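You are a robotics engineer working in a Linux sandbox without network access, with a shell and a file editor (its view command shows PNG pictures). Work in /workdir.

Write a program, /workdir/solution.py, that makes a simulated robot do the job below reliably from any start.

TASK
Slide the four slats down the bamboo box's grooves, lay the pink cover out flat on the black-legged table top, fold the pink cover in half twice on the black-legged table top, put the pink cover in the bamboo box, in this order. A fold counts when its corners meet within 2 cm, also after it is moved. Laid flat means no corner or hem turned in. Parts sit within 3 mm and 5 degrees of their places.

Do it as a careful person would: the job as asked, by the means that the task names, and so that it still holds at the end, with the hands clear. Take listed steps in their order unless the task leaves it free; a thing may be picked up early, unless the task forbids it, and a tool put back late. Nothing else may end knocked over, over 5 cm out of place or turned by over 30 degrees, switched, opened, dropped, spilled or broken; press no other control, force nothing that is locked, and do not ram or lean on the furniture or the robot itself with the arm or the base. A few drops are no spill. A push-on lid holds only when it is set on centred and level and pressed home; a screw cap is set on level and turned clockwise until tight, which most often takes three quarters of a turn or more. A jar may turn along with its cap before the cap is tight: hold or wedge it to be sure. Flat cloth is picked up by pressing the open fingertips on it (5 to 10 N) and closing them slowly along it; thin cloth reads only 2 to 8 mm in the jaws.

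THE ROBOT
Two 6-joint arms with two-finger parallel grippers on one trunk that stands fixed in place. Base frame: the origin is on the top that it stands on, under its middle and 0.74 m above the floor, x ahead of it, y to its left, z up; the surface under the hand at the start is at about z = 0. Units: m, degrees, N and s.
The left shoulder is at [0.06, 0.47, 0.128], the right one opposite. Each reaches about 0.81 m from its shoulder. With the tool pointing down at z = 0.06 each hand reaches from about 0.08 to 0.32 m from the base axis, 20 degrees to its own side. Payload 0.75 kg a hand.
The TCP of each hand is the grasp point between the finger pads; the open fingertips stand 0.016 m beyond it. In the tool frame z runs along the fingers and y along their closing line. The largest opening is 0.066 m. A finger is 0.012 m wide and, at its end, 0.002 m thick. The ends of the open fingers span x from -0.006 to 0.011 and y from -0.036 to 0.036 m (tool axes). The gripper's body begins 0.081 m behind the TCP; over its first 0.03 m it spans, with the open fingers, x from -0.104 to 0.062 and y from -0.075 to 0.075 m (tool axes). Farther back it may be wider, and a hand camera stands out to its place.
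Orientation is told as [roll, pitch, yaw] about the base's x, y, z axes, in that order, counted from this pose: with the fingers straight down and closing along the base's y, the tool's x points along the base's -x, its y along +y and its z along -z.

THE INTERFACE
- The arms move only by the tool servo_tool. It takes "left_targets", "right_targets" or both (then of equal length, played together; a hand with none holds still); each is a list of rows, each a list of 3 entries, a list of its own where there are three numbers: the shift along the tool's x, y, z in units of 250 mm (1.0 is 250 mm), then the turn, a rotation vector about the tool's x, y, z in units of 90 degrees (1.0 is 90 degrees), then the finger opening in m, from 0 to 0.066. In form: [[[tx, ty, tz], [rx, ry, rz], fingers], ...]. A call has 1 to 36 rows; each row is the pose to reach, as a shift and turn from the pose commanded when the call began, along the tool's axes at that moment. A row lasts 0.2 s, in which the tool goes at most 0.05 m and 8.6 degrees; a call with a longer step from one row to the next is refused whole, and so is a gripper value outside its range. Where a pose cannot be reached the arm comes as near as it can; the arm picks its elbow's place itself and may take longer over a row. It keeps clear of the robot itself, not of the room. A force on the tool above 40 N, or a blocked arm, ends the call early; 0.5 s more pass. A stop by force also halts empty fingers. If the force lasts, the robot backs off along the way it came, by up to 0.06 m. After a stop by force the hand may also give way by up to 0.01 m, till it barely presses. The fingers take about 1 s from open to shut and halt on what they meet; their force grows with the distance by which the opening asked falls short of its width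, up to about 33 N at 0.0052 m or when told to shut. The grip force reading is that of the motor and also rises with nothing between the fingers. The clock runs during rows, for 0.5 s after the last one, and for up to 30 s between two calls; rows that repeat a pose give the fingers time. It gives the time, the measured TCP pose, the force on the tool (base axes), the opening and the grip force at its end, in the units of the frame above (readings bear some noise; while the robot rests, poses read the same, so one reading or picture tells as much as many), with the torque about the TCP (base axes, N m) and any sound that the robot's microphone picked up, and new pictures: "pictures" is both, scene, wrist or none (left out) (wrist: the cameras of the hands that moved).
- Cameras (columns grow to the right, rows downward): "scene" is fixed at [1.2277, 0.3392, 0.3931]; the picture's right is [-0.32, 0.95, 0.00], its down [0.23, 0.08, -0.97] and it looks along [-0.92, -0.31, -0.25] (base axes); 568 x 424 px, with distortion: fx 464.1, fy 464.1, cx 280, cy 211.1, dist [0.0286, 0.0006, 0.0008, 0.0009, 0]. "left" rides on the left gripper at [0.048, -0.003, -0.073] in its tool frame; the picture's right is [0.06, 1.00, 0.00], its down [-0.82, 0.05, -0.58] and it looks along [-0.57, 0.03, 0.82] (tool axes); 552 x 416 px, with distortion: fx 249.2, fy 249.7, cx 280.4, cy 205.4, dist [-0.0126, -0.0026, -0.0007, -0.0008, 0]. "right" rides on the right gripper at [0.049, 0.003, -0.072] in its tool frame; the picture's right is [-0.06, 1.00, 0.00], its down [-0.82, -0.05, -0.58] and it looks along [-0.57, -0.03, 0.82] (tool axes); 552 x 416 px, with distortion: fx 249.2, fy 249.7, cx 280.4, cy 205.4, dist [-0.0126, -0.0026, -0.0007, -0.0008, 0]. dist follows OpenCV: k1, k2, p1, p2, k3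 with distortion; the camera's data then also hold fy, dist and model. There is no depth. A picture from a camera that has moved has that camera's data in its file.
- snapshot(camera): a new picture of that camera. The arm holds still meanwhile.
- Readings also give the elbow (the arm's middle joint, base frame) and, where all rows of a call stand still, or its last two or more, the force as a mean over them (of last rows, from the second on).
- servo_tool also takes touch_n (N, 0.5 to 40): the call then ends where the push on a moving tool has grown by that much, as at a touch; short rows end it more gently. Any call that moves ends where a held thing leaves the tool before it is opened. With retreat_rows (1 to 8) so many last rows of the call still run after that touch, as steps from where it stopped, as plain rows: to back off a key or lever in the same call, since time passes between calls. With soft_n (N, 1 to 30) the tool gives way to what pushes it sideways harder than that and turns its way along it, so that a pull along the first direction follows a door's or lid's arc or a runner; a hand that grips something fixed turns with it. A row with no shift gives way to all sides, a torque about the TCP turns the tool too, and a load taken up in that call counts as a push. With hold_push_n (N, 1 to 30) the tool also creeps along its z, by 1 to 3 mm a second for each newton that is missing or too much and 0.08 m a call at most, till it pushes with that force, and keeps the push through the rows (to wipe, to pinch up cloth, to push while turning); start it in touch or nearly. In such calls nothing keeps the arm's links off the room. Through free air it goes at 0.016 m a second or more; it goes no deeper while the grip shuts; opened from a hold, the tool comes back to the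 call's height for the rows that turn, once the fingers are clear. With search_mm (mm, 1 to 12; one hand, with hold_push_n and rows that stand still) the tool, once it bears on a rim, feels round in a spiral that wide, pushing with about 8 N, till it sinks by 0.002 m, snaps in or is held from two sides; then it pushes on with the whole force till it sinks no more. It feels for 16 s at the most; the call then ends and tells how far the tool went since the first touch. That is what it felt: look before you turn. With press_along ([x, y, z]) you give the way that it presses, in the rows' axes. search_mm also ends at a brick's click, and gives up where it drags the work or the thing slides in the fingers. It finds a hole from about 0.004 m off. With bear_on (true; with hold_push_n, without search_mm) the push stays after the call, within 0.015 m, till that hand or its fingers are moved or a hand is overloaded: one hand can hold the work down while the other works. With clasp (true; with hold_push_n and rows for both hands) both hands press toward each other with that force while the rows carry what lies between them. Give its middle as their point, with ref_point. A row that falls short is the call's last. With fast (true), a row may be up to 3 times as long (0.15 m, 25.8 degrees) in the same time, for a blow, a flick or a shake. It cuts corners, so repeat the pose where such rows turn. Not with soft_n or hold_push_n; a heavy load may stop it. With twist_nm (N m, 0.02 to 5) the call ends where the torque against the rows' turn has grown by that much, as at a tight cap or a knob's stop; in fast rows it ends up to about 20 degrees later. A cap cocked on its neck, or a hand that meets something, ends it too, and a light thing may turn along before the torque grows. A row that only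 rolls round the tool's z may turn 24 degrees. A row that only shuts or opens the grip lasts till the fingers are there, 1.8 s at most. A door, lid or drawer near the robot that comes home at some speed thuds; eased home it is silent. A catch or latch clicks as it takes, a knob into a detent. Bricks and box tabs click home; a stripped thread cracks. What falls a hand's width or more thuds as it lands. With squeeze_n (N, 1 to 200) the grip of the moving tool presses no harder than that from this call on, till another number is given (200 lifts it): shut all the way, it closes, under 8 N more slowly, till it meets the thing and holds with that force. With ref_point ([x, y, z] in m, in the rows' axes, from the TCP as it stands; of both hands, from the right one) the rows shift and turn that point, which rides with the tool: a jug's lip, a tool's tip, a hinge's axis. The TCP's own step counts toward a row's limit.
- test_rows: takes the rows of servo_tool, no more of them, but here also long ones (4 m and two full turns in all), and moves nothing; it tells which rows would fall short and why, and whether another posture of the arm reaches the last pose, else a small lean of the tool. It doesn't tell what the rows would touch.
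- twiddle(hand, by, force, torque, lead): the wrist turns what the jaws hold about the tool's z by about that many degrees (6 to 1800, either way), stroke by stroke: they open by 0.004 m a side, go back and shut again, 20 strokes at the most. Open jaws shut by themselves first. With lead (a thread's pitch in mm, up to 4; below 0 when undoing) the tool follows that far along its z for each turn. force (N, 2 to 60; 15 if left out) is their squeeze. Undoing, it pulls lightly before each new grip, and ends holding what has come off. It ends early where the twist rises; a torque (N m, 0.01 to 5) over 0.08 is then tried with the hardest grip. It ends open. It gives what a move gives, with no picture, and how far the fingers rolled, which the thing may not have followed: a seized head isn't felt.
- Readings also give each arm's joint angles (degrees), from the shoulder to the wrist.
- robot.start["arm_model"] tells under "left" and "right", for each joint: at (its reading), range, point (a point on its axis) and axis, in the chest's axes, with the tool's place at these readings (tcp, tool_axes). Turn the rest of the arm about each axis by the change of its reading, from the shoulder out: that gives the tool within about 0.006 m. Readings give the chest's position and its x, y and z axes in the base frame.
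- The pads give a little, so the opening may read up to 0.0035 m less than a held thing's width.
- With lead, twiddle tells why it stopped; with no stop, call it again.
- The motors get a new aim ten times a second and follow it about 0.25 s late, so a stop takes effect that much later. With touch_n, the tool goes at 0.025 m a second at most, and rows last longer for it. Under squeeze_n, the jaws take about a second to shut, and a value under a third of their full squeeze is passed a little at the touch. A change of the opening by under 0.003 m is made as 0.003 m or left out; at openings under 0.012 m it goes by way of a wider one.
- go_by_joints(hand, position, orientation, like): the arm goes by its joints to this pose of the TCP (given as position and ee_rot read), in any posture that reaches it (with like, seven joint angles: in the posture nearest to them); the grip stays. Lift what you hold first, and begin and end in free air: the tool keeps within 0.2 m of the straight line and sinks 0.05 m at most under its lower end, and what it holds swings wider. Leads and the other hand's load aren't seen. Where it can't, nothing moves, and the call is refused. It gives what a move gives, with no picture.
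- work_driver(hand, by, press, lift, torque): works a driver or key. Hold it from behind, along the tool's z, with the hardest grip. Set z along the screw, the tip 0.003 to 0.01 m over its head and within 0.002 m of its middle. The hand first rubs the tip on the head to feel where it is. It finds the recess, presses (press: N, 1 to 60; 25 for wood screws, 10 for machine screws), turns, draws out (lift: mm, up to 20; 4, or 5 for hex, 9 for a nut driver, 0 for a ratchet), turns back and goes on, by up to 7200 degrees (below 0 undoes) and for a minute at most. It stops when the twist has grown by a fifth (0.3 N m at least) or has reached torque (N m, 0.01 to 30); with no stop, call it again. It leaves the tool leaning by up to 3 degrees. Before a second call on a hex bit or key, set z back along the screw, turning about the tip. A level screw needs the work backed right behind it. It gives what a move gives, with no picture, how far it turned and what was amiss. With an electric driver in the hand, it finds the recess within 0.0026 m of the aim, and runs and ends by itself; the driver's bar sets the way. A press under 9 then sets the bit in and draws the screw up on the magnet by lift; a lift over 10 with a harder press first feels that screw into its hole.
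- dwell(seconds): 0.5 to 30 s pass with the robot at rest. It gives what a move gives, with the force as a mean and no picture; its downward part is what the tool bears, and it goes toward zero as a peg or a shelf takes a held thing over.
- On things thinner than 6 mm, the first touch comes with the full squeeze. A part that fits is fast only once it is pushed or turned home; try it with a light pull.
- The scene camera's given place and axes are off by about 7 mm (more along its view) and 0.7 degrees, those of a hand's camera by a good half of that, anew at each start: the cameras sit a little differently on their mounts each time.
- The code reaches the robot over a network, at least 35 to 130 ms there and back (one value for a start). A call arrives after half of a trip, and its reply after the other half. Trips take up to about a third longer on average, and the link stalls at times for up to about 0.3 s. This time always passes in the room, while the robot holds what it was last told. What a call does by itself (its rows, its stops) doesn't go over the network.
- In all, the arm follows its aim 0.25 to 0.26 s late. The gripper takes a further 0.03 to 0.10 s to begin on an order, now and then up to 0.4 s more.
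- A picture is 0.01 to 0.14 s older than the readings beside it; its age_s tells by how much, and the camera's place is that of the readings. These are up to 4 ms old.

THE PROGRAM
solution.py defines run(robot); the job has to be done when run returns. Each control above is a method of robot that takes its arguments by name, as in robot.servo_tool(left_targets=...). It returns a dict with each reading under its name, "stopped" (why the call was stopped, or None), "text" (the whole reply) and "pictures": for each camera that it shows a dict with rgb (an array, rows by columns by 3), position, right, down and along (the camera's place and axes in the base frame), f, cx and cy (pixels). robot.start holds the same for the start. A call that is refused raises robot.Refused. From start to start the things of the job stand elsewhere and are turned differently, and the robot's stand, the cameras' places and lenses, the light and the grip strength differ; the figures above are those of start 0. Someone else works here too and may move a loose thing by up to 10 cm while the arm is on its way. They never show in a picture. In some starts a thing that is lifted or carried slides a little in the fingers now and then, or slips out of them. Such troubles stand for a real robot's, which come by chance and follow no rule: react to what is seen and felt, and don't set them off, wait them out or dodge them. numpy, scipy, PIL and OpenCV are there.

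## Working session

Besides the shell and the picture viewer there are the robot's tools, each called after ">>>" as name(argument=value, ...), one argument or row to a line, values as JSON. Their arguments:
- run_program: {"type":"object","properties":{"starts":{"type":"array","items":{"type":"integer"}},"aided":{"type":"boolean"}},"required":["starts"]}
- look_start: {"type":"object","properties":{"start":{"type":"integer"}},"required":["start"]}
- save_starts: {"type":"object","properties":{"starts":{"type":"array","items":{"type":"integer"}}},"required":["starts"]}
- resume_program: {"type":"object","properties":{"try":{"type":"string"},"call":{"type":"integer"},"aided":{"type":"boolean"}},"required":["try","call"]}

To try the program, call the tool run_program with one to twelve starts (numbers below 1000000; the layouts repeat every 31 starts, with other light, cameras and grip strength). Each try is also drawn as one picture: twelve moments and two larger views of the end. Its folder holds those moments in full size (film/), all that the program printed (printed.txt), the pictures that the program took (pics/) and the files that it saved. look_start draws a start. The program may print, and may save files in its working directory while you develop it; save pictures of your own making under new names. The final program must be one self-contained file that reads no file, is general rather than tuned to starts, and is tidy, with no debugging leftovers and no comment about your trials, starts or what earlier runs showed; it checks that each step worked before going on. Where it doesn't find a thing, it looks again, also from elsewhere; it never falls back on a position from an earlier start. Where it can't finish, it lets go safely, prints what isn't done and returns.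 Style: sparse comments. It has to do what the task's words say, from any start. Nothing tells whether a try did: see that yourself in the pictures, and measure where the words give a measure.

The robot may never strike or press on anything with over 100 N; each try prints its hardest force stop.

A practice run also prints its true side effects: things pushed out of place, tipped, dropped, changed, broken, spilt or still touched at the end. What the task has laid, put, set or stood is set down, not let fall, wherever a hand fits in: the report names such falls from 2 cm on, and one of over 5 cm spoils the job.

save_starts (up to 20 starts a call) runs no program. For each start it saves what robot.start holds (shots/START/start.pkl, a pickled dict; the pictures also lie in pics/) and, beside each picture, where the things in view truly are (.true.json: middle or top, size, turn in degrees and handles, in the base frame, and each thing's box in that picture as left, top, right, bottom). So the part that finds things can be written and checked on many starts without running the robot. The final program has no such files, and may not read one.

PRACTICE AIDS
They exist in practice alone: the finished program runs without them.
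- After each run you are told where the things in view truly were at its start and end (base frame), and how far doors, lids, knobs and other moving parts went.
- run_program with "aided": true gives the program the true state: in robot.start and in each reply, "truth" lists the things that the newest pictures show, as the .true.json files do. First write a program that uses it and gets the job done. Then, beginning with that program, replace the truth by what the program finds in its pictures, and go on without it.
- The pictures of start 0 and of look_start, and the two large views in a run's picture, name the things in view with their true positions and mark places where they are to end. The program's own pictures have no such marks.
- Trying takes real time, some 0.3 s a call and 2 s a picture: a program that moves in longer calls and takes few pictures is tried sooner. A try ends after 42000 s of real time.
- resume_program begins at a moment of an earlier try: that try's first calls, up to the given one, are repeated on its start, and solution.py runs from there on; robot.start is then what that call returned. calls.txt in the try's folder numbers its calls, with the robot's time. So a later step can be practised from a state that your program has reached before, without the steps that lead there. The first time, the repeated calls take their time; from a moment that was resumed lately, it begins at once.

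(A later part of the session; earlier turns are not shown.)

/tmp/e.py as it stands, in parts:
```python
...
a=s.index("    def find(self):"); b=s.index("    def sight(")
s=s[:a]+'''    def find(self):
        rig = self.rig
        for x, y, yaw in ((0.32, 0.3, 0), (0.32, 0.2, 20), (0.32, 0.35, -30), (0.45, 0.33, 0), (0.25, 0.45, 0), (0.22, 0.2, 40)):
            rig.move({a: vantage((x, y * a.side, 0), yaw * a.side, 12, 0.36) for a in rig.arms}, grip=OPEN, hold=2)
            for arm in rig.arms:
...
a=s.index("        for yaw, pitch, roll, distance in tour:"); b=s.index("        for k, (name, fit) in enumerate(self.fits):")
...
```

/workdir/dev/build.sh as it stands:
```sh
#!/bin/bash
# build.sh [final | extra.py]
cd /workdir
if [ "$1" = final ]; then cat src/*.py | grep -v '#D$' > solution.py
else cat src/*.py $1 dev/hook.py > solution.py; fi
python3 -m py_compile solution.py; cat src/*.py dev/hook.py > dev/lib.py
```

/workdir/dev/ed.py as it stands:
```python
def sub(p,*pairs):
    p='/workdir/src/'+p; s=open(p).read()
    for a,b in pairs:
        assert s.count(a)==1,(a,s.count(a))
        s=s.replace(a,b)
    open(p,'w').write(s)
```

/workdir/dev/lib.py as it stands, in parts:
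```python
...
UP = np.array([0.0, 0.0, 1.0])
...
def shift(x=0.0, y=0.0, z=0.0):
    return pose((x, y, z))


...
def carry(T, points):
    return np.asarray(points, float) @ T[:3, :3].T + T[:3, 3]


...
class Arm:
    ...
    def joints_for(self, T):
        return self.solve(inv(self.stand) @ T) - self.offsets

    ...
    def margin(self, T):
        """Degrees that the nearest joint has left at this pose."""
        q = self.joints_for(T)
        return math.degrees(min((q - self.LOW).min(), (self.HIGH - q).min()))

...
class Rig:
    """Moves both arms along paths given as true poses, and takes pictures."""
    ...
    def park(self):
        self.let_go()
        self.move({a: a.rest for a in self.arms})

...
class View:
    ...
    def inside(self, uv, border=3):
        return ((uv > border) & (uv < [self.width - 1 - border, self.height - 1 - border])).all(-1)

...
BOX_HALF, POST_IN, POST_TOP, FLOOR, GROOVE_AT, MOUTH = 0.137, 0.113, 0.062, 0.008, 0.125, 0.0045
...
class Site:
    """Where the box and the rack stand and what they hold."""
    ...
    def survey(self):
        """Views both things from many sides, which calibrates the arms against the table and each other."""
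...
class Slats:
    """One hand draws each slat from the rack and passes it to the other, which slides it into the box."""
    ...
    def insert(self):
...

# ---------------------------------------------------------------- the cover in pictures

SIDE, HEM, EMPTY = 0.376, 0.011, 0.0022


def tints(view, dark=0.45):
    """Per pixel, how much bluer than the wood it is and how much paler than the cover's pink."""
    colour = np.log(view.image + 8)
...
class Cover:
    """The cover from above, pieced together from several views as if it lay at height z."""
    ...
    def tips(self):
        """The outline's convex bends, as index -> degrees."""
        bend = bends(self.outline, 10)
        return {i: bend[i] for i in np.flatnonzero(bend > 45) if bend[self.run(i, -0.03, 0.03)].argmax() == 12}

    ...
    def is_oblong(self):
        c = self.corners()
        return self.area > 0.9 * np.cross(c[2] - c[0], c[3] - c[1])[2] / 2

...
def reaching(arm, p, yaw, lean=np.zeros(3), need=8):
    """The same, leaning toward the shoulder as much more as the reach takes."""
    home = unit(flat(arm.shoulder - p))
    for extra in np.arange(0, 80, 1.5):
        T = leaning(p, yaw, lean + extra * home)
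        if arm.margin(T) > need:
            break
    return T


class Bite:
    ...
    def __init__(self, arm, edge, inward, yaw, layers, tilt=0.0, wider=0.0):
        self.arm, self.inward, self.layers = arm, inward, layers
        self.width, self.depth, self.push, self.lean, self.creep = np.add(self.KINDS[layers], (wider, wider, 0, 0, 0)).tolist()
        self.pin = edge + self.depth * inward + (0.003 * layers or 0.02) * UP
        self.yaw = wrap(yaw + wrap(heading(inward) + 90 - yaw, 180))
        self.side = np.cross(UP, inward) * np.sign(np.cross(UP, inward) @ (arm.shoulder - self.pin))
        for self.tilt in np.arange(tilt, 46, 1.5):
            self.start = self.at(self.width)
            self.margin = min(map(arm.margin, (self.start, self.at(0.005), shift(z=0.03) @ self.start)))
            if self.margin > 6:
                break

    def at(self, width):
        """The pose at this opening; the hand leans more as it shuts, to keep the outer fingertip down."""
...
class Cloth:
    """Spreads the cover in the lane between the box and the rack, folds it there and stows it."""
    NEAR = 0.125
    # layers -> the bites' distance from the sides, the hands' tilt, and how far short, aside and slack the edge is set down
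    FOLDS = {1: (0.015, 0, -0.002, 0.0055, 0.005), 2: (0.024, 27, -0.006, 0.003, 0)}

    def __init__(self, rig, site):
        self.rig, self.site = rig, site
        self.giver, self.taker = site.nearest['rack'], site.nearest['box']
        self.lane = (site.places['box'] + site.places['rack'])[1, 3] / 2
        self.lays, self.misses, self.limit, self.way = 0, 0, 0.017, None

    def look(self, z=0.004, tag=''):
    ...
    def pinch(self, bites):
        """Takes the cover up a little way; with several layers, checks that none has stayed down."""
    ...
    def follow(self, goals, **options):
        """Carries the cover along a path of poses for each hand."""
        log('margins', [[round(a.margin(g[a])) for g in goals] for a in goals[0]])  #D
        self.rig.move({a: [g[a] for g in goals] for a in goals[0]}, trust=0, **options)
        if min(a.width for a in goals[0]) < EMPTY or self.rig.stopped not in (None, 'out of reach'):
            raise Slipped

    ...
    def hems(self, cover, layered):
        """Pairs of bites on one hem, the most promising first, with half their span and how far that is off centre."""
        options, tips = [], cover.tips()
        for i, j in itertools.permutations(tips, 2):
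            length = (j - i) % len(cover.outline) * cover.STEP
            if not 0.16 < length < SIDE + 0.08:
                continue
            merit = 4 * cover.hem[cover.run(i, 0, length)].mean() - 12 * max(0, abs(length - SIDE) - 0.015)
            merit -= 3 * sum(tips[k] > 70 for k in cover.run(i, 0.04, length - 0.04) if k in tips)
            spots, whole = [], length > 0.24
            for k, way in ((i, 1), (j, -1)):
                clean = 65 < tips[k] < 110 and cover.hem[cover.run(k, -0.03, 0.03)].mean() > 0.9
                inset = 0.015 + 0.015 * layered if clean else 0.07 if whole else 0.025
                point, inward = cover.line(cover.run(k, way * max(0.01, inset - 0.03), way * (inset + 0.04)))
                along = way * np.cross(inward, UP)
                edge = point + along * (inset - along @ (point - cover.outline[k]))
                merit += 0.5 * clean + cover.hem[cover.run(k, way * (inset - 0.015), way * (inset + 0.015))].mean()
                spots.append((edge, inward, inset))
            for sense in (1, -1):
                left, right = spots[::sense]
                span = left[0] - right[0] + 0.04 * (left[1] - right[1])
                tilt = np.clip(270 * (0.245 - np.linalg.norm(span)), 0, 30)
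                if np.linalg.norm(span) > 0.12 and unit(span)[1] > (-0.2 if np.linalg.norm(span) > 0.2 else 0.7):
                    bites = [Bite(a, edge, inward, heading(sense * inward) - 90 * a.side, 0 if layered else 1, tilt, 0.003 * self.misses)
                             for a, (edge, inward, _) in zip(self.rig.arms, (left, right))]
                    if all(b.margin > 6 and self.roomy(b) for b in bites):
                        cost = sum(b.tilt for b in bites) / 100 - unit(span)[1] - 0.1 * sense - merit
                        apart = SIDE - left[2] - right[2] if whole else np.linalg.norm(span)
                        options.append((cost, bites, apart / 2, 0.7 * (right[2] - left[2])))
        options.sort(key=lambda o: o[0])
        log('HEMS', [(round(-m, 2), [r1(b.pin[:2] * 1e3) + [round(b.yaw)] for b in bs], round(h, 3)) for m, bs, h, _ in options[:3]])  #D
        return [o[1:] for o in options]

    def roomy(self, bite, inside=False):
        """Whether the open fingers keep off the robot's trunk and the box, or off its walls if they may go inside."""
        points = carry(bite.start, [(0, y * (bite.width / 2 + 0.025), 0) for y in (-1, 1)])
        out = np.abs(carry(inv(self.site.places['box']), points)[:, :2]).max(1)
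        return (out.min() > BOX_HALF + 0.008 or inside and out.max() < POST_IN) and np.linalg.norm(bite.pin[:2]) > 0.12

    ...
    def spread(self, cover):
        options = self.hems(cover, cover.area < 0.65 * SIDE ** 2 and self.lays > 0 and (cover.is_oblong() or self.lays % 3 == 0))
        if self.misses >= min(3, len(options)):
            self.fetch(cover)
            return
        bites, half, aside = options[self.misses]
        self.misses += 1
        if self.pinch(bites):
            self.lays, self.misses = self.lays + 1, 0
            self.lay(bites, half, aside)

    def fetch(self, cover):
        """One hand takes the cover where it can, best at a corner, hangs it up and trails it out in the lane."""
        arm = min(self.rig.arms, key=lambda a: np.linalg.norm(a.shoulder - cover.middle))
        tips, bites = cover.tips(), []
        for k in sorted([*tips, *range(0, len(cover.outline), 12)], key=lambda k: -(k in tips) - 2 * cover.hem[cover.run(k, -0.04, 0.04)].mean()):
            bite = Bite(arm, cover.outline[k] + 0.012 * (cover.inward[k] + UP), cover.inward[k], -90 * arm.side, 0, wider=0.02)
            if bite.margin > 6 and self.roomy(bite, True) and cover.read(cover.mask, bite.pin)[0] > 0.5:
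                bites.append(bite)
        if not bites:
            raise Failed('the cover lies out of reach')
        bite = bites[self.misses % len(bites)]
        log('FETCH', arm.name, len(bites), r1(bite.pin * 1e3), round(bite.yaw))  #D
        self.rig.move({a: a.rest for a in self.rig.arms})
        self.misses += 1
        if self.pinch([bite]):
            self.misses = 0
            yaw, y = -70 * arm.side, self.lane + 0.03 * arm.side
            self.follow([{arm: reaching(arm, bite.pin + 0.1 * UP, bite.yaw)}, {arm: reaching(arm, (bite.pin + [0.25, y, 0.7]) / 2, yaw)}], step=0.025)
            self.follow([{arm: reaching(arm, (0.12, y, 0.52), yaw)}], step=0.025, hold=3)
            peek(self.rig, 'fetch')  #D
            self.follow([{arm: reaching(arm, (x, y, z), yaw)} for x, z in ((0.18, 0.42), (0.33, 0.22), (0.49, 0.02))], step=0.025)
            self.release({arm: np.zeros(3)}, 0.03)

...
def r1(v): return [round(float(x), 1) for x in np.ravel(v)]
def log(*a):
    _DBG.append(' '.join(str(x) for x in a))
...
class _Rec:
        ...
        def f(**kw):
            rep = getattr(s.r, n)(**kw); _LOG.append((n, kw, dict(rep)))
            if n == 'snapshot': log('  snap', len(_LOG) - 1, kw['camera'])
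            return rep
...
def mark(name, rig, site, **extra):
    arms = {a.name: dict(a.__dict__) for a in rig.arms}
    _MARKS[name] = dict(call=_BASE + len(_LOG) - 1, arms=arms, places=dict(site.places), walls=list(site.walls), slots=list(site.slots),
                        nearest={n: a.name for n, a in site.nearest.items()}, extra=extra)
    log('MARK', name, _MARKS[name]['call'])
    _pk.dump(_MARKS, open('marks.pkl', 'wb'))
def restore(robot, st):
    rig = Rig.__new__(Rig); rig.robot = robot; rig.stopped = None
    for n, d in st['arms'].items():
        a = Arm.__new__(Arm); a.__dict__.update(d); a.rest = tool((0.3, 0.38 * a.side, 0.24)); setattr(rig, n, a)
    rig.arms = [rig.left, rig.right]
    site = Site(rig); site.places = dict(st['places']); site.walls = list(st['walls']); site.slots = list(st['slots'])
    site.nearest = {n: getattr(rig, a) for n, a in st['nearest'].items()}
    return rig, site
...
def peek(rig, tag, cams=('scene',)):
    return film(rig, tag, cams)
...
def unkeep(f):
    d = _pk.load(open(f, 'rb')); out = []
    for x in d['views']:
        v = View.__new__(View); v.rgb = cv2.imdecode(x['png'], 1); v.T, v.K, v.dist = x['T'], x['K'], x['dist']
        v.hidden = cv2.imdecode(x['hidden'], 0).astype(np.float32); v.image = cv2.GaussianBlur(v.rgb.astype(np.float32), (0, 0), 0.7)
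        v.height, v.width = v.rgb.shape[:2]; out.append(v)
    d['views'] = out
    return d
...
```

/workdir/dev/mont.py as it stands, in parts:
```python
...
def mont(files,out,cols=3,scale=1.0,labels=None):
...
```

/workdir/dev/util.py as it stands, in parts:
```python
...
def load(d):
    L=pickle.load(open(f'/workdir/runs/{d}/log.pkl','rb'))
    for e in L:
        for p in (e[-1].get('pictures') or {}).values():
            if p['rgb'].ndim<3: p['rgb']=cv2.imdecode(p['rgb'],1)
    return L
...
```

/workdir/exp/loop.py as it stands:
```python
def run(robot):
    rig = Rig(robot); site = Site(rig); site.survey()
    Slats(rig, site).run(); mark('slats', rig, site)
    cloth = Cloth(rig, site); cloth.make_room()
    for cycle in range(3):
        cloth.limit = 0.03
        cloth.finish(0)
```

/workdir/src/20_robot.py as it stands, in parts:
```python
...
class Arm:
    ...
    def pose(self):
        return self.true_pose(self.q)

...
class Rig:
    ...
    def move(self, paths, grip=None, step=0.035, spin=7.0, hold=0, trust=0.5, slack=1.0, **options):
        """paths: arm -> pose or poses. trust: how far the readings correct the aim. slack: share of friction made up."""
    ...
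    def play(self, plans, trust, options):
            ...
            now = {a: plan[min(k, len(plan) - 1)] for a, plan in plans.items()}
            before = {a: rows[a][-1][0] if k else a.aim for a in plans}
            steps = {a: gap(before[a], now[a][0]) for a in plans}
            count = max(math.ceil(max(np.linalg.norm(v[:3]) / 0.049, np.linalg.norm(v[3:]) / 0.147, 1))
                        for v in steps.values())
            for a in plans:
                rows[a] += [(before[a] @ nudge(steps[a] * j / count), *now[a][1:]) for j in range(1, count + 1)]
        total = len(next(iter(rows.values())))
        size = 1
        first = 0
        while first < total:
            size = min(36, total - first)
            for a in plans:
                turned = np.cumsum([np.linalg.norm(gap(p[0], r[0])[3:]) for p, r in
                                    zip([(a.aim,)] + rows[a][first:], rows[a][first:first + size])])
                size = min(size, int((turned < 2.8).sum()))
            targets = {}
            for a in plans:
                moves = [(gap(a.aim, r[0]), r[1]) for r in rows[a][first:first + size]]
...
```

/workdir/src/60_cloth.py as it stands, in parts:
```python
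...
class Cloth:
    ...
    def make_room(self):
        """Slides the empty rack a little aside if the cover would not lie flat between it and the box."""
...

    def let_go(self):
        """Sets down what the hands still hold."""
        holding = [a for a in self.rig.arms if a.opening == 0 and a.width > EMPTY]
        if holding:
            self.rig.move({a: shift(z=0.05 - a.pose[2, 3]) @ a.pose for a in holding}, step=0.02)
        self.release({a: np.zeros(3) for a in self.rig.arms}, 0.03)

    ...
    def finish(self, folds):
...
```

```bash
cd /workdir; python3 - <<'E'
import sys,glob; sys.path.insert(0,'dev'); from mont import mont
fs=sorted(glob.glob('runs/054_start7/d_*top_flat*'))[2:18]
mont(fs,'/tmp/a.png',6,0.55,[f.split('/d_')[1][:3] for f in fs])
E
```

```text
(no output)
```

View /tmp/a.png

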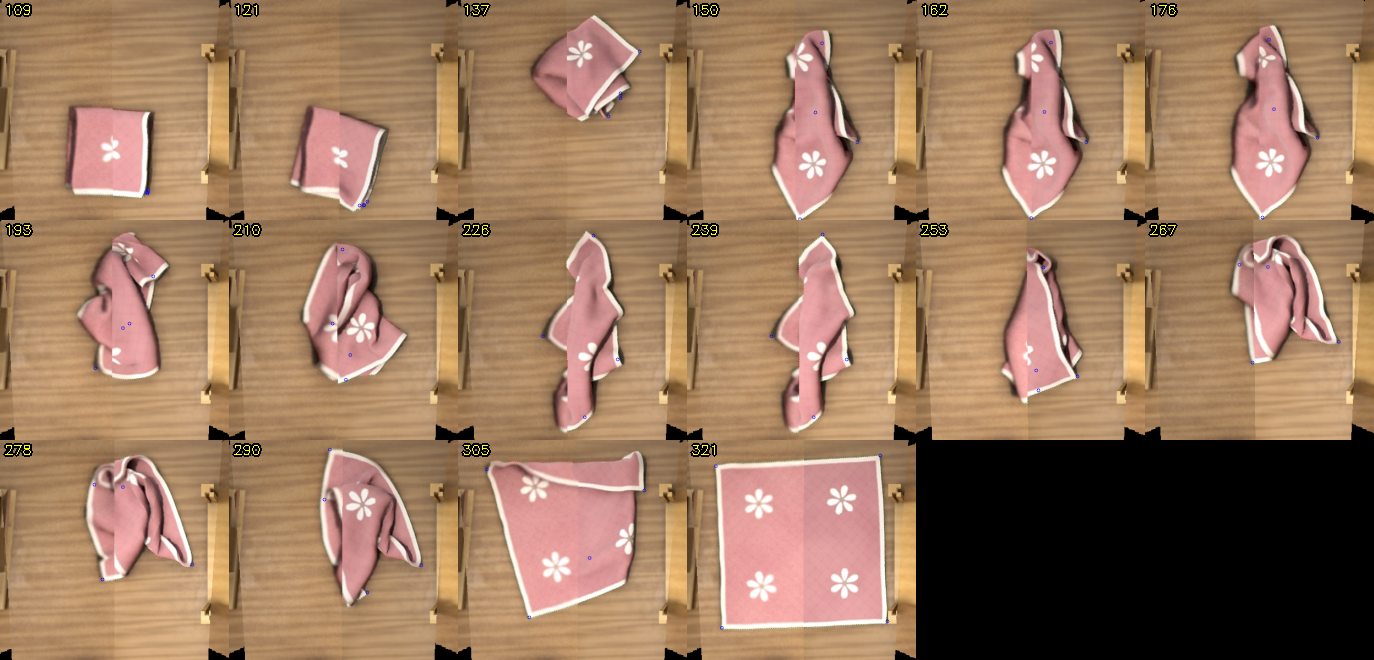

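```bash
cd /workdir; python3 - <<'E'
import sys; sys.path.insert(0,'dev')
from ed import sub
sub('60_cloth.py',
("""# ---------------------------------------------------------------- the cover

""","""# ---------------------------------------------------------------- the cover

BODY = np.array([(x, y, z) for x in np.arange(-0.1, 0.07, 0.02) for y in np.arange(-0.07, 0.08, 0.02) for z in (-0.085, -0.11, -0.135)
                 if min(abs(x), abs(y)) < 0.035])


"""),
('''"""The same, leaning toward the shoulder as much more as the reach takes."""''','''"""The same, leaning toward the shoulder as much more or less as the joints need."""'''),
("for extra in np.arange(0, 80, 1.5):","for extra in sorted(np.arange(-30, 80, 1.5), key=abs):"),
("""            merit -= 3 * sum(tips[k] > 70 for k in cover.run(i, 0.04, length - 0.04) if k in tips)
""","""            kinks = sum(tips[k] > 70 for k in cover.run(i, 0.04, length - 0.04) if k in tips)
            if kinks and cover.is_oblong():
                continue
"""),
("""            merit = 4 * cover.hem[cover.run(i, 0, length)].mean() - 12 * max(0, abs(length - SIDE) - 0.015)
""",""),
("""            spots, whole = [], length > 0.24
""","""            merit = 4 * cover.hem[cover.run(i, 0, length)].mean() - 12 * max(0, abs(length - SIDE) - 0.015) - 3 * kinks
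            spots, whole = [], length > 0.24
"""),
("(-0.2 if np.linalg.norm(span) > 0.2 else 0.7)","(0.1 if np.linalg.norm(span) > 0.2 else 0.7)"),
("if all(b.margin > 6 and self.roomy(b) for b in bites):","clearance = np.linalg.norm(bites[0].body[:, None] - bites[1].body, axis=2).min()\n                    if clearance > 0.03 and all(b.margin > 6 and self.roomy(b) for b in bites):"),
("""            if self.margin > 6:
                break
""","""            if self.margin > 6:
                break
        self.body = carry(self.start, BODY)
"""),
("""Whether the open fingers keep off the robot's trunk and the box, or off its walls if they may go inside.""","""Whether the hand keeps off the robot's trunk and the box, or off its walls if the fingers may go inside."""),
("""        return (out.min() > BOX_HALF + 0.008 or inside and out.max() < POST_IN) and np.linalg.norm(bite.pin[:2]) > 0.12""",
"""        return (out.min() > BOX_HALF + 0.008 or inside and out.max() < POST_IN) and np.linalg.norm(bite.body[:, :2], axis=1).min() > 0.05"""),
("""        options = self.hems(cover, cover.area < 0.65 * SIDE ** 2 and self.lays > 0 and (cover.is_oblong() or self.lays % 3 == 0))
        if self.misses >= min(3, len(options)):
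            self.fetch(cover)
            return
        bites, half, aside = options[self.misses]
        self.misses += 1
        if self.pinch(bites):
""","""        options = self.hems(cover, cover.area < 0.65 * SIDE ** 2 and self.lays > 0 and (cover.is_oblong() or self.lays % 3 == 0))[:3]
        rank, self.misses = self.misses, self.misses + 1
        if rank >= len(options):
            self.fetch(cover, rank - len(options))
            return
        bites, half, aside = options[rank]
        if self.pinch(bites):
"""),
("def fetch(self, cover):","def fetch(self, cover, rank):"),
("hangs it up and trails it out in the lane.","hangs it up and trails it out across the lane."),
("bite = bites[self.misses % len(bites)]","bite = bites[rank % len(bites)]"),
("""        self.misses += 1
        if self.pinch([bite]):""","""        if self.pinch([bite]):"""),
("""            yaw, y = -70 * arm.side, self.lane + 0.03 * arm.side
            self.follow([{arm: reaching(arm, bite.pin + 0.1 * UP, bite.yaw)}, {arm: reaching(arm, (bite.pin + [0.25, y, 0.7]) / 2, yaw)}], step=0.025)
            self.follow([{arm: reaching(arm, (0.12, y, 0.52), yaw)}], step=0.025, hold=3)
            peek(self.rig, 'fetch')  #D
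            self.follow([{arm: reaching(arm, (x, y, z), yaw)} for x, z in ((0.18, 0.42), (0.33, 0.22), (0.49, 0.02))], step=0.025)
""","""            way = [(bite.pin + [0.25, self.lane, 0.7]) / 2] + [(x, self.lane + y * arm.side, z) for x, y, z in (
                (0.2, -0.08, 0.52), (0.2, -0.1, 0.38), (0.29, 0.02, 0.2), (0.41, 0.15, 0.02))]
            path = [{arm: reaching(arm, p, -70 * arm.side)} for p in way]
            self.follow([{arm: reaching(arm, bite.pin + 0.1 * UP, bite.yaw)}] + path[:2], step=0.025, hold=3)
            peek(self.rig, 'fetch')  #D
            self.follow(path[2:], step=0.025)
"""),
("FOLDS = {1: (0.015, 0, -0.002, 0.0055, 0.005), 2: (0.024, 27, -0.006, 0.003, 0)}","FOLDS = {1: (0.015, 0, -0.004, 0.0072, 0.005), 2: (0.024, 27, -0.0045, 0.004, 0)}"),
)
E
cat > src/90_main.py <<'E'
def run(robot):
    rig = Rig(robot)
    site = Site(rig)
    cloth = None
    try:
        site.survey()
        Slats(rig, site).run()
        cloth = Cloth(rig, site)
        cloth.run()
    except Exception as error:
        left = ['%d of the slats are not in the box' % (4 - len(site.walls))] * (cloth is None) + ['the cover is not folded and in the box']
        print('Not done: %s (%s).' % ('; '.join(left), str(error) or type(error).__name__))
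        log(__import__('traceback').format_exc())  #D
    try:
        rig.set_down()
        rig.park()
    except robot.Refused as error:
        print('The hands could not be parked: %s' % error)
E
dev/build.sh exp/loop.py; cat > /tmp/t.py <<'E'
import sys,glob,pickle; sys.path.insert(0,'dev')
import lib; from lib import *
class R: pass
for d in sorted(glob.glob('runs/054_start*'))[:4]:
    L=pickle.load(open(d+'/log.pkl','rb')); st=L[0][2]
    r=R(); r.start=st; st['pictures']={c:dict(p,rgb=None) for c,p in st['pictures'].items()}
    rig=Rig(r); site=Site(rig); m=pickle.load(open(d+'/marks.pkl','rb'))['flat0']; rig,site=restore(r,m)
    cl=Cloth(rig,site)
    fs=sorted(glob.glob(d+'/k_*flat*.pkl'))
    for f in fs[:5]:
        k=unkeep(f); cov=Cover(k['views'],0.004)
        o=cl.hems(cov, cov.area<0.65*SIDE**2 and 'flat0' not in f and cov.is_oblong())
        print(f[9:],round(cov.area/SIDE**2,2),len(o),[([r1(b.pin[:2]*1e3) for b in bs],round(np.linalg.norm(bs[0].body[:,None]-bs[1].body,axis=2).min()*1e3)) for bs,_,_ in o[:1]])
for a in rig.arms:
    for x,y,z in ((0.2, -0.08, 0.52), (0.2, -0.1, 0.38), (0.29, 0.02, 0.2), (0.41, 0.15, 0.02)):
        T=reaching(a,(x,cl.lane+y*a.side,z),-70*a.side); print(a.name,round(a.margin(T)),round(math.degrees(math.acos(-T[2,2]))),np.degrees(a.joints_for(T)).round())
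E
python3 /tmp/t.py
```

```text
start10/k_0047_flat0.pkl 0.31 1 [([[447.1, -2.5], [367.0, -160.2]], 83)]
start10/k_0063_flat1.pkl 0.98 2 [([[166.4, 112.9], [185.7, -225.6]], 139)]
start10/k_0078_flat2.pkl 1.03 2 [([[178.7, 123.7], [178.4, -218.5]], 142)]
start10/k_0130_flat2.pkl 0.26 1 [([[269.1, 26.1], [269.3, -100.0]], 54)]
start10/k_0153_flat3.pkl 0.29 0 []
start11/k_0046_flat0.pkl 0.32 2 [([[450.9, 0.9], [370.5, -157.8]], 83)]
start11/k_0061_flat1.pkl 1.01 2 [([[174.8, 153.4], [148.2, -185.4]], 140)]
start11/k_0093_flat1.pkl 0.52 4 [([[180.6, 92.2], [138.6, -155.2]], 49)]
start11/k_0109_flat2.pkl 1.02 2 [([[479.8, 121.0], [494.0, -219.9]], 138)]
start11/k_0159_flat2.pkl 0.26 1 [([[273.7, 20.2], [271.3, -106.3]], 54)]
start4/k_0045_flat0.pkl 0.31 2 [([[445.2, 3.1], [365.8, -155.6]], 83)]
start4/k_0061_flat1.pkl 1.01 2 [([[157.7, 122.6], [168.6, -219.1]], 142)]
start4/k_0113_flat1.pkl 0.26 2 [([[156.1, 26.2], [148.9, -92.7]], 44)]
start4/k_0123_flat1.pkl 0.26 1 [([[263.6, 34.1], [276.3, -91.5]], 54)]
start4/k_0138_flat2.pkl 0.27 1 [([[341.7, -2.9], [356.8, -131.3]], 56)]
start5/k_0046_flat0.pkl 0.31 2 [([[436.9, 4.3], [358.8, -153.8]], 83)]
start5/k_0062_flat1.pkl 1.01 2 [([[154.2, 125.0], [168.1, -215.9]], 141)]
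start5/k_0114_flat1.pkl 0.27 1 [([[272.2, 23.7], [271.7, -98.8]], 50)]
start5/k_0124_flat2.pkl 0.26 2 [([[203.5, 17.3], [266.4, -102.0]], 63)]
start5/k_0133_flat2.pkl 0.25 1 [([[173.8, 36.1], [113.3, -76.7]], 49)]
left 13 79 [-77.  21.  33.  -2.  43.  -7.]
left 12 55 [-77.  30.  32.  -2.  60.  -7.]
left 12 9 [-65.  40.  32.  -1.  96.   4.]
left 30 0 [-47.  38.  70.  -1.  69.  23.]
right 12 60 [73. 12. 32.  1. 75.  0.]
right 9 33 [74. 24. 29.  1. 93.  1.]
right 28 0 [ 59.  19.  66.   1.  94. -14.]
right 45 0 [ 36.  23.  95.   1.  60. -37.]
```

```bash
cd /workdir; python3 - <<'E'
import sys; sys.path.insert(0,'dev')
from ed import sub
sub('60_cloth.py',
("""            if kinks and cover.is_oblong():
                continue
            merit = 4 * cover.hem[cover.run(i, 0, length)].mean() - 12""","""            hemmed = cover.hem[cover.run(i, 0, length)].mean()
            if cover.is_oblong() and (kinks or hemmed < 0.4):
                continue
            merit = 4 * hemmed - 12"""))
sub('20_robot.py',
("""    def let_go(self):""","""    def set_down(self):
        \"\"\"Lowers what a hand still holds onto the middle of the table.\"\"\"
        over = {a: pose((0.33, 0.13 * a.side, 0.2), a.pose[:3, :3]) for a in self.arms if a.opening == 0 and a.width > 0.002}
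        if over:
            self.move({a: [shift(z=max(0, 0.15 - a.pose[2, 3])) @ a.pose, T] for a, T in over.items()})
            self.move({a: shift(z=-0.18) @ T for a, T in over.items()}, step=0.01, touch_n=10)

    def let_go(self):"""),
("""        size = 1
        first = 0
""","""        first = 0
"""))
E
cat > exp/loop.py <<'E'
def run(robot):
    rig = Rig(robot); site = Site(rig); site.survey()
    Slats(rig, site).run(); mark('slats', rig, site)
    cloth = Cloth(rig, site); cloth.make_room()
    for cycle in range(2):
        cloth.limit = 0.017; log('VARIANT', cycle)
        cloth.finish(0)
    rig.park()
E
dev/build.sh exp/loop.py; python3 /tmp/t.py | head -12 | cut -c1-100
```

```text
start10/k_0047_flat0.pkl 0.31 1 [([[447.1, -2.5], [367.0, -160.2]], 83)]
start10/k_0063_flat1.pkl 0.98 2 [([[166.4, 112.9], [185.7, -225.6]], 139)]
start10/k_0078_flat2.pkl 1.03 2 [([[178.7, 123.7], [178.4, -218.5]], 142)]
start10/k_0130_flat2.pkl 0.26 0 []
start10/k_0153_flat3.pkl 0.29 0 []
start11/k_0046_flat0.pkl 0.32 2 [([[450.9, 0.9], [370.5, -157.8]], 83)]
start11/k_0061_flat1.pkl 1.01 2 [([[174.8, 153.4], [148.2, -185.4]], 140)]
start11/k_0093_flat1.pkl 0.52 2 [([[180.6, 92.2], [138.6, -155.2]], 49)]
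start11/k_0109_flat2.pkl 1.02 2 [([[479.8, 121.0], [494.0, -219.9]], 138)]
start11/k_0159_flat2.pkl 0.26 0 []
start4/k_0045_flat0.pkl 0.31 2 [([[445.2, 3.1], [365.8, -155.6]], 83)]
start4/k_0061_flat1.pkl 1.01 2 [([[157.7, 122.6], [168.6, -219.1]], 142)]
```

>>> run_program(
  starts=[12,13,14,15,16,17,18,19,20,21],
  aided=true,
)

```text
start 12: the program ran to its end; ended at 1193 s after 650 calls; force stops 2, the hardest at 50 N; side effects: none; picture: runs/055_start12/film.png
truly, at the start (base frame, m): side slat middle [0.354, 0.337, 0.034], turned 8.0 degrees; side slat middle [0.361, 0.288, 0.034], turned 8.0 degrees; side slat middle [0.368, 0.238, 0.034], turned 8.0 degrees; side slat middle [0.375, 0.189, 0.034], turned 8.0 degrees; pink cover middle [0.355, -0.059, 0.021], its own corners [[0.281, 0.054, 0.04], [0.318, -0.106, 0.003], [0.369, -0.193, 0.003], [0.449, 0.079, 0.01]], 32% lying open; bamboo box top [0.305, -0.4, 0.009], turned 0.0 degrees; slat insert middle [0.364, 0.263, 0.012], turned -82.0 degrees; bamboo box middle [0.305, -0.4, 0.031], turned -90.0 degrees; yellow t-shirt middle [0.594, -0.5, 0.035], its own corners (two of the hem, then the upper outer ends) [[0.513, -0.495, 0.002], [0.589, -0.477, 0.001], [0.61, -0.598, 0.001], [0.533, -0.427, 0.003]], the middle of its top edge [0.686, -0.552, 0.002], 17% lying open
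truly, at the end (base frame, m): side slat middle [0.3, -0.272, 0.035], turned -178.0 degrees; side slat middle [0.178, -0.402, 0.035], turned -88.0 degrees; side slat middle [0.429, -0.393, 0.035], turned -88.0 degrees; side slat middle [0.308, -0.522, 0.035], turned -178.0 degrees; pink cover middle [0.303, -0.393, 0.022], its own corners [[0.222, -0.485, 0.012], [0.214, -0.476, 0.015], [0.218, -0.485, 0.021], [0.221, -0.491, 0.031]], 26% lying open; black-legged table top top [0.29, -0.05, 0.0], turned -90.0 degrees; bamboo box top [0.304, -0.397, 0.009], turned 2.0 degrees; bamboo box middle [0.304, -0.397, 0.031], turned -88.0 degrees; slat insert middle [0.379, 0.29, 0.012], turned -80.0 degrees; yellow t-shirt middle [0.594, -0.5, 0.035], its own corners (two of the hem, then the upper outer ends) [[0.513, -0.495, 0.002], [0.589, -0.477, 0.001], [0.61, -0.598, 0.001], [0.533, -0.427, 0.003]], the middle of its top edge [0.686, -0.552, 0.002], 17% lying open

start 13: the program ran to its end; ended at 1133 s after 556 calls; force stops 1, the hardest at 40 N; side effects: none; picture: runs/055_start13/film.png
truly, at the start (base frame, m): side slat middle [0.368, 0.353, 0.034], turned -1.0 degrees; side slat middle [0.367, 0.303, 0.034], turned -1.0 degrees; side slat middle [0.367, 0.253, 0.034], turned -1.0 degrees; side slat middle [0.366, 0.203, 0.034], turned -1.0 degrees; pink cover middle [0.355, -0.059, 0.021], its own corners [[0.281, 0.054, 0.04], [0.318, -0.106, 0.003], [0.369, -0.193, 0.003], [0.449, 0.079, 0.01]], 32% lying open; bamboo box top [0.305, -0.4, 0.009], turned 0.0 degrees; slat insert middle [0.367, 0.278, 0.012], turned -91.0 degrees; bamboo box middle [0.305, -0.4, 0.031], turned -90.0 degrees; yellow t-shirt middle [0.594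, -0.5, 0.035], its own corners (two of the hem, then the upper outer ends) [[0.513, -0.495, 0.002], [0.589, -0.477, 0.001], [0.61, -0.598, 0.001], [0.533, -0.427, 0.003]], the middle of its top edge [0.686, -0.552, 0.002], 17% lying open
truly, at the end (base frame, m): side slat middle [0.31, -0.276, 0.035], turned -180.0 degrees; side slat middle [0.434, -0.4, 0.035], turned -90.0 degrees; side slat middle [0.184, -0.401, 0.035], turned -90.0 degrees; side slat middle [0.31, -0.526, 0.035], turned -180.0 degrees; pink cover middle [0.305, -0.385, 0.025], its own corners [[0.225, -0.479, 0.033], [0.238, -0.472, 0.013], [0.227, -0.468, 0.013], [0.22, -0.477, 0.02]], 24% lying open; black-legged table top top [0.29, -0.05, 0.0], turned -90.0 degrees; bamboo box top [0.31, -0.401, 0.009], turned 0.0 degrees; bamboo box middle [0.31, -0.401, 0.031], turned -90.0 degrees; slat insert middle [0.367, 0.279, 0.012], turned -90.0 degrees; yellow t-shirt middle [0.594, -0.5, 0.035], its own corners (two of the hem, then the upper outer ends) [[0.513, -0.495, 0.002], [0.589, -0.477, 0.001], [0.61, -0.598, 0.001], [0.533, -0.427, 0.003]], the middle of its top edge [0.686, -0.552, 0.002], 17% lying open

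start 14: the program ran to its end; ended at 1121 s after 552 calls; force stops 0; side effects: none; picture: runs/055_start14/film.png
truly, at the start (base frame, m): side slat middle [0.272, 0.335, 0.034], turned 15.0 degrees; side slat middle [0.285, 0.287, 0.034], turned 15.0 degrees; side slat middle [0.297, 0.239, 0.034], turned 15.0 degrees; side slat middle [0.31, 0.19, 0.034], turned 15.0 degrees; pink cover middle [0.355, -0.059, 0.021], its own corners [[0.281, 0.054, 0.04], [0.318, -0.106, 0.003], [0.369, -0.193, 0.003], [0.449, 0.079, 0.01]], 32% lying open; black-legged table top top [0.29, -0.05, 0.0], turned -90.0 degrees; bamboo box top [0.305, -0.4, 0.009], turned 0.0 degrees; slat insert middle [0.291, 0.263, 0.012], turned -75.0 degrees; bamboo box middle [0.305, -0.4, 0.031], turned -90.0 degrees; yellow t-shirt middle [0.594, -0.5, 0.035], its own corners (two of the hem, then the upper outer ends) [[0.513, -0.495, 0.002], [0.589, -0.477, 0.001], [0.61, -0.598, 0.001], [0.533, -0.427, 0.003]], the middle of its top edge [0.686, -0.552, 0.002], 17% lying open
truly, at the end (base frame, m): side slat middle [0.317, -0.277, 0.035], turned 178.0 degrees; side slat middle [0.187, -0.398, 0.035], turned -92.0 degrees; side slat middle [0.437, -0.406, 0.035], turned -92.0 degrees; side slat middle [0.308, -0.527, 0.035], turned 178.0 degrees; pink cover middle [0.32, -0.397, 0.022], its own corners [[0.226, -0.48, 0.012], [0.22, -0.476, 0.016], [0.219, -0.477, 0.027], [0.232, -0.478, 0.035]], 25% lying open; black-legged table top top [0.29, -0.05, 0.0], turned -90.0 degrees; bamboo box top [0.312, -0.402, 0.009], turned -2.0 degrees; bamboo box middle [0.312, -0.402, 0.031], turned -92.0 degrees; slat insert middle [0.289, 0.297, 0.012], turned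 -76.0 degrees; yellow t-shirt middle [0.594, -0.5, 0.035], its own corners (two of the hem, then the upper outer ends) [[0.513, -0.495, 0.002], [0.589, -0.477, 0.001], [0.61, -0.598, 0.001], [0.533, -0.427, 0.003]], the middle of its top edge [0.686, -0.552, 0.002], 17% lying open

start 15: the program ran to its end; ended at 2354 s after 1048 calls; force stops 2, the hardest at 46 N; side effects: none; picture: runs/055_start15/film.png
truly, at the start (base frame, m): side slat middle [0.342, 0.339, 0.034], turned -29.0 degrees; side slat middle [0.318, 0.295, 0.034], turned -29.0 degrees; side slat middle [0.294, 0.251, 0.034], turned -29.0 degrees; side slat middle [0.27, 0.207, 0.034], turned -29.0 degrees; pink cover middle [0.355, -0.059, 0.021], its own corners [[0.281, 0.054, 0.04], [0.318, -0.106, 0.003], [0.369, -0.193, 0.003], [0.449, 0.079, 0.01]], 32% lying open; black-legged table top top [0.29, -0.05, 0.0], turned -90.0 degrees; bamboo box top [0.305, -0.4, 0.009], turned 0.0 degrees; bamboo box middle [0.305, -0.4, 0.031], turned -90.0 degrees; yellow t-shirt middle [0.594, -0.5, 0.035], its own corners (two of the hem, then the upper outer ends) [[0.513, -0.495, 0.002], [0.589, -0.477, 0.001], [0.61, -0.598, 0.001], [0.533, -0.427, 0.003]], the middle of its top edge [0.686, -0.552, 0.002], 17% lying open; slat insert middle [0.306, 0.273, 0.012], turned -119.0 degrees
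truly, at the end (base frame, m): side slat middle [0.307, -0.277, 0.035], turned 179.0 degrees; side slat middle [0.18, -0.399, 0.035], turned -91.0 degrees; side slat middle [0.43, -0.404, 0.035], turned -91.0 degrees; side slat middle [0.302, -0.527, 0.035], turned 179.0 degrees; pink cover middle [0.309, -0.395, 0.022], its own corners [[0.222, -0.483, 0.012], [0.226, -0.479, 0.032], [0.212, -0.477, 0.025], [0.211, -0.481, 0.02]], 25% lying open; black-legged table top top [0.29, -0.05, 0.0], turned -90.0 degrees; bamboo box top [0.305, -0.402, 0.009], turned -1.0 degrees; bamboo box middle [0.305, -0.402, 0.031], turned -91.0 degrees; slat insert middle [0.29, 0.309, 0.012], turned -121.0 degrees; yellow t-shirt middle [0.594, -0.5, 0.035], its own corners (two of the hem, then the upper outer ends) [[0.513, -0.495, 0.002], [0.589, -0.477, 0.001], [0.61, -0.598, 0.001], [0.533, -0.427, 0.003]], the middle of its top edge [0.686, -0.552, 0.002], 17% lying open

start 16: the program ran to its end; ended at 1125 s after 573 calls; force stops 0; side effects: none; picture: runs/055_start16/film.png
truly, at the start (base frame, m): side slat middle [0.27, 0.353, 0.034], turned 3.0 degrees; side slat middle [0.273, 0.303, 0.034], turned 3.0 degrees; side slat middle [0.276, 0.253, 0.034], turned 3.0 degrees; side slat middle [0.278, 0.203, 0.034], turned 3.0 degrees; pink cover middle [0.355, -0.059, 0.021], its own corners [[0.281, 0.054, 0.04], [0.318, -0.106, 0.003], [0.369, -0.193, 0.003], [0.449, 0.079, 0.01]], 32% lying open; bamboo box top [0.305, -0.4, 0.009], turned 0.0 degrees; bamboo box middle [0.305, -0.4, 0.031], turned -90.0 degrees; slat insert middle [0.274, 0.278, 0.012], turned -87.0 degrees; yellow t-shirt middle [0.594, -0.5, 0.035], its own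 corners (two of the hem, then the upper outer ends) [[0.513, -0.495, 0.002], [0.589, -0.477, 0.001], [0.61, -0.598, 0.001], [0.533, -0.427, 0.003]], the middle of its top edge [0.686, -0.552, 0.002], 17% lying open
truly, at the end (base frame, m): side slat middle [0.304, -0.279, 0.035], turned -179.0 degrees; side slat middle [0.18, -0.406, 0.035], turned -89.0 degrees; side slat middle [0.43, -0.402, 0.035], turned -89.0 degrees; side slat middle [0.307, -0.529, 0.035], turned -179.0 degrees; pink cover middle [0.309, -0.4, 0.02], its own corners [[0.227, -0.489, 0.035], [0.211, -0.486, 0.029], [0.212, -0.479, 0.02], [0.219, -0.494, 0.012]], 26% lying open; black-legged table top top [0.29, -0.05, 0.0], turned -90.0 degrees; bamboo box top [0.305, -0.404, 0.009], turned 1.0 degrees; bamboo box middle [0.305, -0.404, 0.031], turned -89.0 degrees; slat insert middle [0.274, 0.279, 0.012], turned -87.0 degrees; yellow t-shirt middle [0.594, -0.5, 0.035], its own corners (two of the hem, then the upper outer ends) [[0.513, -0.495, 0.002], [0.589, -0.477, 0.001], [0.61, -0.598, 0.001], [0.533, -0.427, 0.003]], the middle of its top edge [0.686, -0.552, 0.002], 17% lying open

start 17: the program ran to its end; ended at 3016 s after 1422 calls; force stops 0; side effects: none; picture: runs/055_start17/film.png
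truly, at the start (base frame, m): side slat middle [0.383, 0.348, 0.034], turned -5.0 degrees; side slat middle [0.379, 0.299, 0.034], turned -5.0 degrees; side slat middle [0.374, 0.249, 0.034], turned -5.0 degrees; side slat middle [0.37, 0.199, 0.034], turned -5.0 degrees; pink cover middle [0.355, -0.059, 0.021], its own corners [[0.281, 0.054, 0.04], [0.318, -0.106, 0.003], [0.369, -0.193, 0.003], [0.449, 0.079, 0.01]], 32% lying open; black-legged table top top [0.29, -0.05, 0.0], turned -90.0 degrees; slat insert middle [0.376, 0.274, 0.012], turned -95.0 degrees; bamboo box middle [0.305, -0.4, 0.031], turned -90.0 degrees; yellow t-shirt middle [0.594, -0.5, 0.035], its own corners (two of the hem, then the upper outer ends) [[0.513, -0.495, 0.002], [0.589, -0.477, 0.001], [0.61, -0.598, 0.001], [0.533, -0.427, 0.003]], the middle of its top edge [0.686, -0.552, 0.002], 17% lying open
truly, at the end (base frame, m): side slat middle [0.311, -0.269, 0.035], turned 179.0 degrees; side slat middle [0.184, -0.392, 0.035], turned -91.0 degrees; side slat middle [0.434, -0.397, 0.035], turned -91.0 degrees; side slat middle [0.306, -0.519, 0.035], turned 179.0 degrees; pink cover middle [0.321, -0.036, 0.006], its own corners [[0.139, -0.132, 0.008], [0.504, -0.12, 0.003], [0.498, -0.121, 0.021], [0.127, -0.128, 0.014]], 50% lying open; black-legged table top top [0.29, -0.05, 0.0], turned -90.0 degrees; slat insert middle [0.376, 0.29, 0.012], turned -95.0 degrees; bamboo box middle [0.309, -0.394, 0.031], turned -91.0 degrees
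sh
    raise Failed('the cover is not folded and in the box')
<run_path>.Failed: the cover is not folded and in the box

start 18: the program ran to its end; ended at 1405 s after 663 calls; force stops 0; side effects: none; picture: runs/055_start18/film.png
truly, at the start (base frame, m): side slat middle [0.298, 0.335, 0.034], turned 4.0 degrees; side slat middle [0.301, 0.285, 0.034], turned 4.0 degrees; side slat middle [0.304, 0.235, 0.034], turned 4.0 degrees; side slat middle [0.308, 0.185, 0.034], turned 4.0 degrees; pink cover middle [0.355, -0.059, 0.021], its own corners [[0.281, 0.054, 0.04], [0.318, -0.106, 0.003], [0.369, -0.193, 0.003], [0.449, 0.079, 0.01]], 32% lying open; bamboo box top [0.305, -0.4, 0.009], turned 0.0 degrees; bamboo box middle [0.305, -0.4, 0.031], turned -90.0 degrees; yellow t-shirt middle [0.594, -0.5, 0.035], its own corners (two of the hem, then the upper outer ends) [[0.513, -0.495, 0.002], [0.589, -0.477, 0.001], [0.61, -0.598, 0.001], [0.533, -0.427, 0.003]], the middle of its top edge [0.686, -0.552, 0.002], 17% lying open; slat insert middle [0.303, 0.26, 0.012], turned -86.0 degrees
truly, at the end (base frame, m): side slat middle [0.3, -0.275, 0.035], turned -179.0 degrees; side slat middle [0.177, -0.401, 0.035], turned -89.0 degrees; side slat middle [0.427, -0.398, 0.035], turned -89.0 degrees; side slat middle [0.303, -0.525, 0.035], turned -179.0 degrees; pink cover middle [0.303, -0.395, 0.022], its own corners [[0.213, -0.487, 0.017], [0.222, -0.478, 0.012], [0.225, -0.489, 0.038], [0.211, -0.488, 0.023]], 26% lying open; black-legged table top top [0.29, -0.05, 0.0], turned -90.0 degrees; bamboo box top [0.302, -0.4, 0.009], turned 1.0 degrees; bamboo box middle [0.302, -0.4, 0.031], turned -89.0 degrees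; slat insert middle [0.302, 0.282, 0.012], turned -86.0 degrees; yellow t-shirt middle [0.594, -0.5, 0.035], its own corners (two of the hem, then the upper outer ends) [[0.513, -0.495, 0.002], [0.589, -0.477, 0.001], [0.61, -0.598, 0.001], [0.533, -0.427, 0.003]], the middle of its top edge [0.686, -0.552, 0.002], 17% lying open

start 19: the program ran to its end; ended at 1754 s after 872 calls; force stops 1, the hardest at 40 N; side effects: none; picture: runs/055_start19/film.png
truly, at the start (base frame, m): side slat middle [0.295, 0.35, 0.034], turned -8.0 degrees; side slat middle [0.288, 0.301, 0.034], turned -8.0 degrees; side slat middle [0.281, 0.251, 0.034], turned -8.0 degrees; side slat middle [0.274, 0.202, 0.034], turned -8.0 degrees; pink cover middle [0.355, -0.059, 0.021], its own corners [[0.281, 0.054, 0.04], [0.318, -0.106, 0.003], [0.369, -0.193, 0.003], [0.449, 0.079, 0.01]], 32% lying open; bamboo box top [0.305, -0.4, 0.009], turned 0.0 degrees; slat insert middle [0.285, 0.276, 0.012], turned -98.0 degrees; bamboo box middle [0.305, -0.4, 0.031], turned -90.0 degrees; yellow t-shirt middle [0.594, -0.5, 0.035], its own corners (two of the hem, then the upper outer ends) [[0.513, -0.495, 0.002], [0.589, -0.477, 0.001], [0.61, -0.598, 0.001], [0.533, -0.427, 0.003]], the middle of its top edge [0.686, -0.552, 0.002], 17% lying open
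truly, at the end (base frame, m): side slat middle [0.302, -0.275, 0.035], turned -180.0 degrees; side slat middle [0.427, -0.399, 0.035], turned -90.0 degrees; side slat middle [0.177, -0.4, 0.035], turned -90.0 degrees; side slat middle [0.302, -0.524, 0.035], turned -180.0 degrees; pink cover middle [0.308, -0.396, 0.022], its own corners [[0.224, -0.486, 0.031], [0.22, -0.48, 0.012], [0.218, -0.484, 0.017], [0.21, -0.482, 0.023]], 25% lying open; black-legged table top top [0.29, -0.05, 0.0], turned -90.0 degrees; bamboo box top [0.302, -0.4, 0.009], turned 0.0 degrees; bamboo box middle [0.302, -0.4, 0.031], turned -90.0 degrees; slat insert middle [0.302, 0.28, 0.012], turned -98.0 degrees; yellow t-shirt middle [0.594, -0.5, 0.035], its own corners (two of the hem, then the upper outer ends) [[0.513, -0.495, 0.002], [0.589, -0.477, 0.001], [0.61, -0.598, 0.001], [0.533, -0.427, 0.003]], the middle of its top edge [0.686, -0.552, 0.002], 17% lying open

start 20: the program ran to its end; ended at 844 s after 427 calls; force stops 0; side effects: none; picture: runs/055_start20/film.png
truly, at the start (base frame, m): side slat middle [0.305, 0.356, 0.034], turned 5.0 degrees; side slat middle [0.31, 0.307, 0.034], turned 5.0 degrees; side slat middle [0.314, 0.257, 0.034], turned 5.0 degrees; side slat middle [0.319, 0.207, 0.034], turned 5.0 degrees; pink cover middle [0.355, -0.059, 0.021], its own corners [[0.281, 0.054, 0.04], [0.318, -0.106, 0.003], [0.369, -0.193, 0.003], [0.449, 0.079, 0.01]], 32% lying open; bamboo box top [0.305, -0.4, 0.009], turned 0.0 degrees; bamboo box middle [0.305, -0.4, 0.031], turned -90.0 degrees; yellow t-shirt middle [0.594, -0.5, 0.035], its own corners (two of the hem, then the upper outer ends) [[0.513, -0.495, 0.002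], [0.589, -0.477, 0.001], [0.61, -0.598, 0.001], [0.533, -0.427, 0.003]], the middle of its top edge [0.686, -0.552, 0.002], 17% lying open; slat insert middle [0.312, 0.282, 0.012], turned -85.0 degrees
truly, at the end (base frame, m): side slat middle [0.309, -0.277, 0.035], turned 180.0 degrees; side slat middle [0.183, -0.4, 0.035], turned -90.0 degrees; side slat middle [0.433, -0.403, 0.035], turned -90.0 degrees; side slat middle [0.307, -0.526, 0.035], turned 180.0 degrees; pink cover middle [0.309, -0.394, 0.022], its own corners [[0.217, -0.479, 0.018], [0.213, -0.473, 0.026], [0.219, -0.478, 0.033], [0.218, -0.482, 0.012]], 26% lying open; black-legged table top top [0.29, -0.05, 0.0], turned -90.0 degrees; bamboo box top [0.308, -0.402, 0.009], turned 0.0 degrees; bamboo box middle [0.308, -0.402, 0.031], turned -90.0 degrees; slat insert middle [0.312, 0.282, 0.012], turned -85.0 degrees; yellow t-shirt middle [0.594, -0.5, 0.035], its own corners (two of the hem, then the upper outer ends) [[0.513, -0.495, 0.002], [0.589, -0.477, 0.001], [0.61, -0.598, 0.001], [0.533, -0.427, 0.003]], the middle of its top edge [0.686, -0.552, 0.002], 17% lying open

start 21: the program ran to its end; ended at 1054 s after 516 calls; force stops 0; side effects: none; picture: runs/055_start21/film.png
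truly, at the start (base frame, m): side slat middle [0.279, 0.357, 0.034], turned 9.0 degrees; side slat middle [0.286, 0.308, 0.034], turned 9.0 degrees; side slat middle [0.294, 0.259, 0.034], turned 9.0 degrees; side slat middle [0.302, 0.209, 0.034], turned 9.0 degrees; pink cover middle [0.355, -0.059, 0.021], its own corners [[0.281, 0.054, 0.04], [0.318, -0.106, 0.003], [0.369, -0.193, 0.003], [0.449, 0.079, 0.01]], 32% lying open; bamboo box top [0.305, -0.4, 0.009], turned 0.0 degrees; bamboo box middle [0.305, -0.4, 0.031], turned -90.0 degrees; slat insert middle [0.29, 0.283, 0.012], turned -81.0 degrees; yellow t-shirt middle [0.594, -0.5, 0.035], its own corners (two of the hem, then the upper outer ends) [[0.513, -0.495, 0.002], [0.589, -0.477, 0.001], [0.61, -0.598, 0.001], [0.533, -0.427, 0.003]], the middle of its top edge [0.686, -0.552, 0.002], 17% lying open
truly, at the end (base frame, m): side slat middle [0.31, -0.284, 0.035], turned -179.0 degrees; side slat middle [0.189, -0.411, 0.035], turned -89.0 degrees; side slat middle [0.439, -0.405, 0.035], turned -89.0 degrees; side slat middle [0.317, -0.534, 0.035], turned -179.0 degrees; pink cover middle [0.32, -0.404, 0.022], its own corners [[0.233, -0.487, 0.012], [0.236, -0.498, 0.033], [0.224, -0.492, 0.022], [0.227, -0.488, 0.017]], 26% lying open; black-legged table top top [0.29, -0.05, 0.0], turned -90.0 degrees; bamboo box top [0.314, -0.408, 0.009], turned 1.0 degrees; bamboo box middle [0.314, -0.408, 0.031], turned -89.0 degrees; slat insert middle [0.29, 0.283, 0.012], turned -81.0 degrees; yellow t-shirt middle [0.594, -0.5, 0.035], its own corners (two of the hem, then the upper outer ends) [[0.513, -0.495, 0.002], [0.589, -0.477, 0.001], [0.61, -0.598, 0.001], [0.533, -0.427, 0.003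]], the middle of its top edge [0.686, -0.552, 0.002], 17% lying open
```

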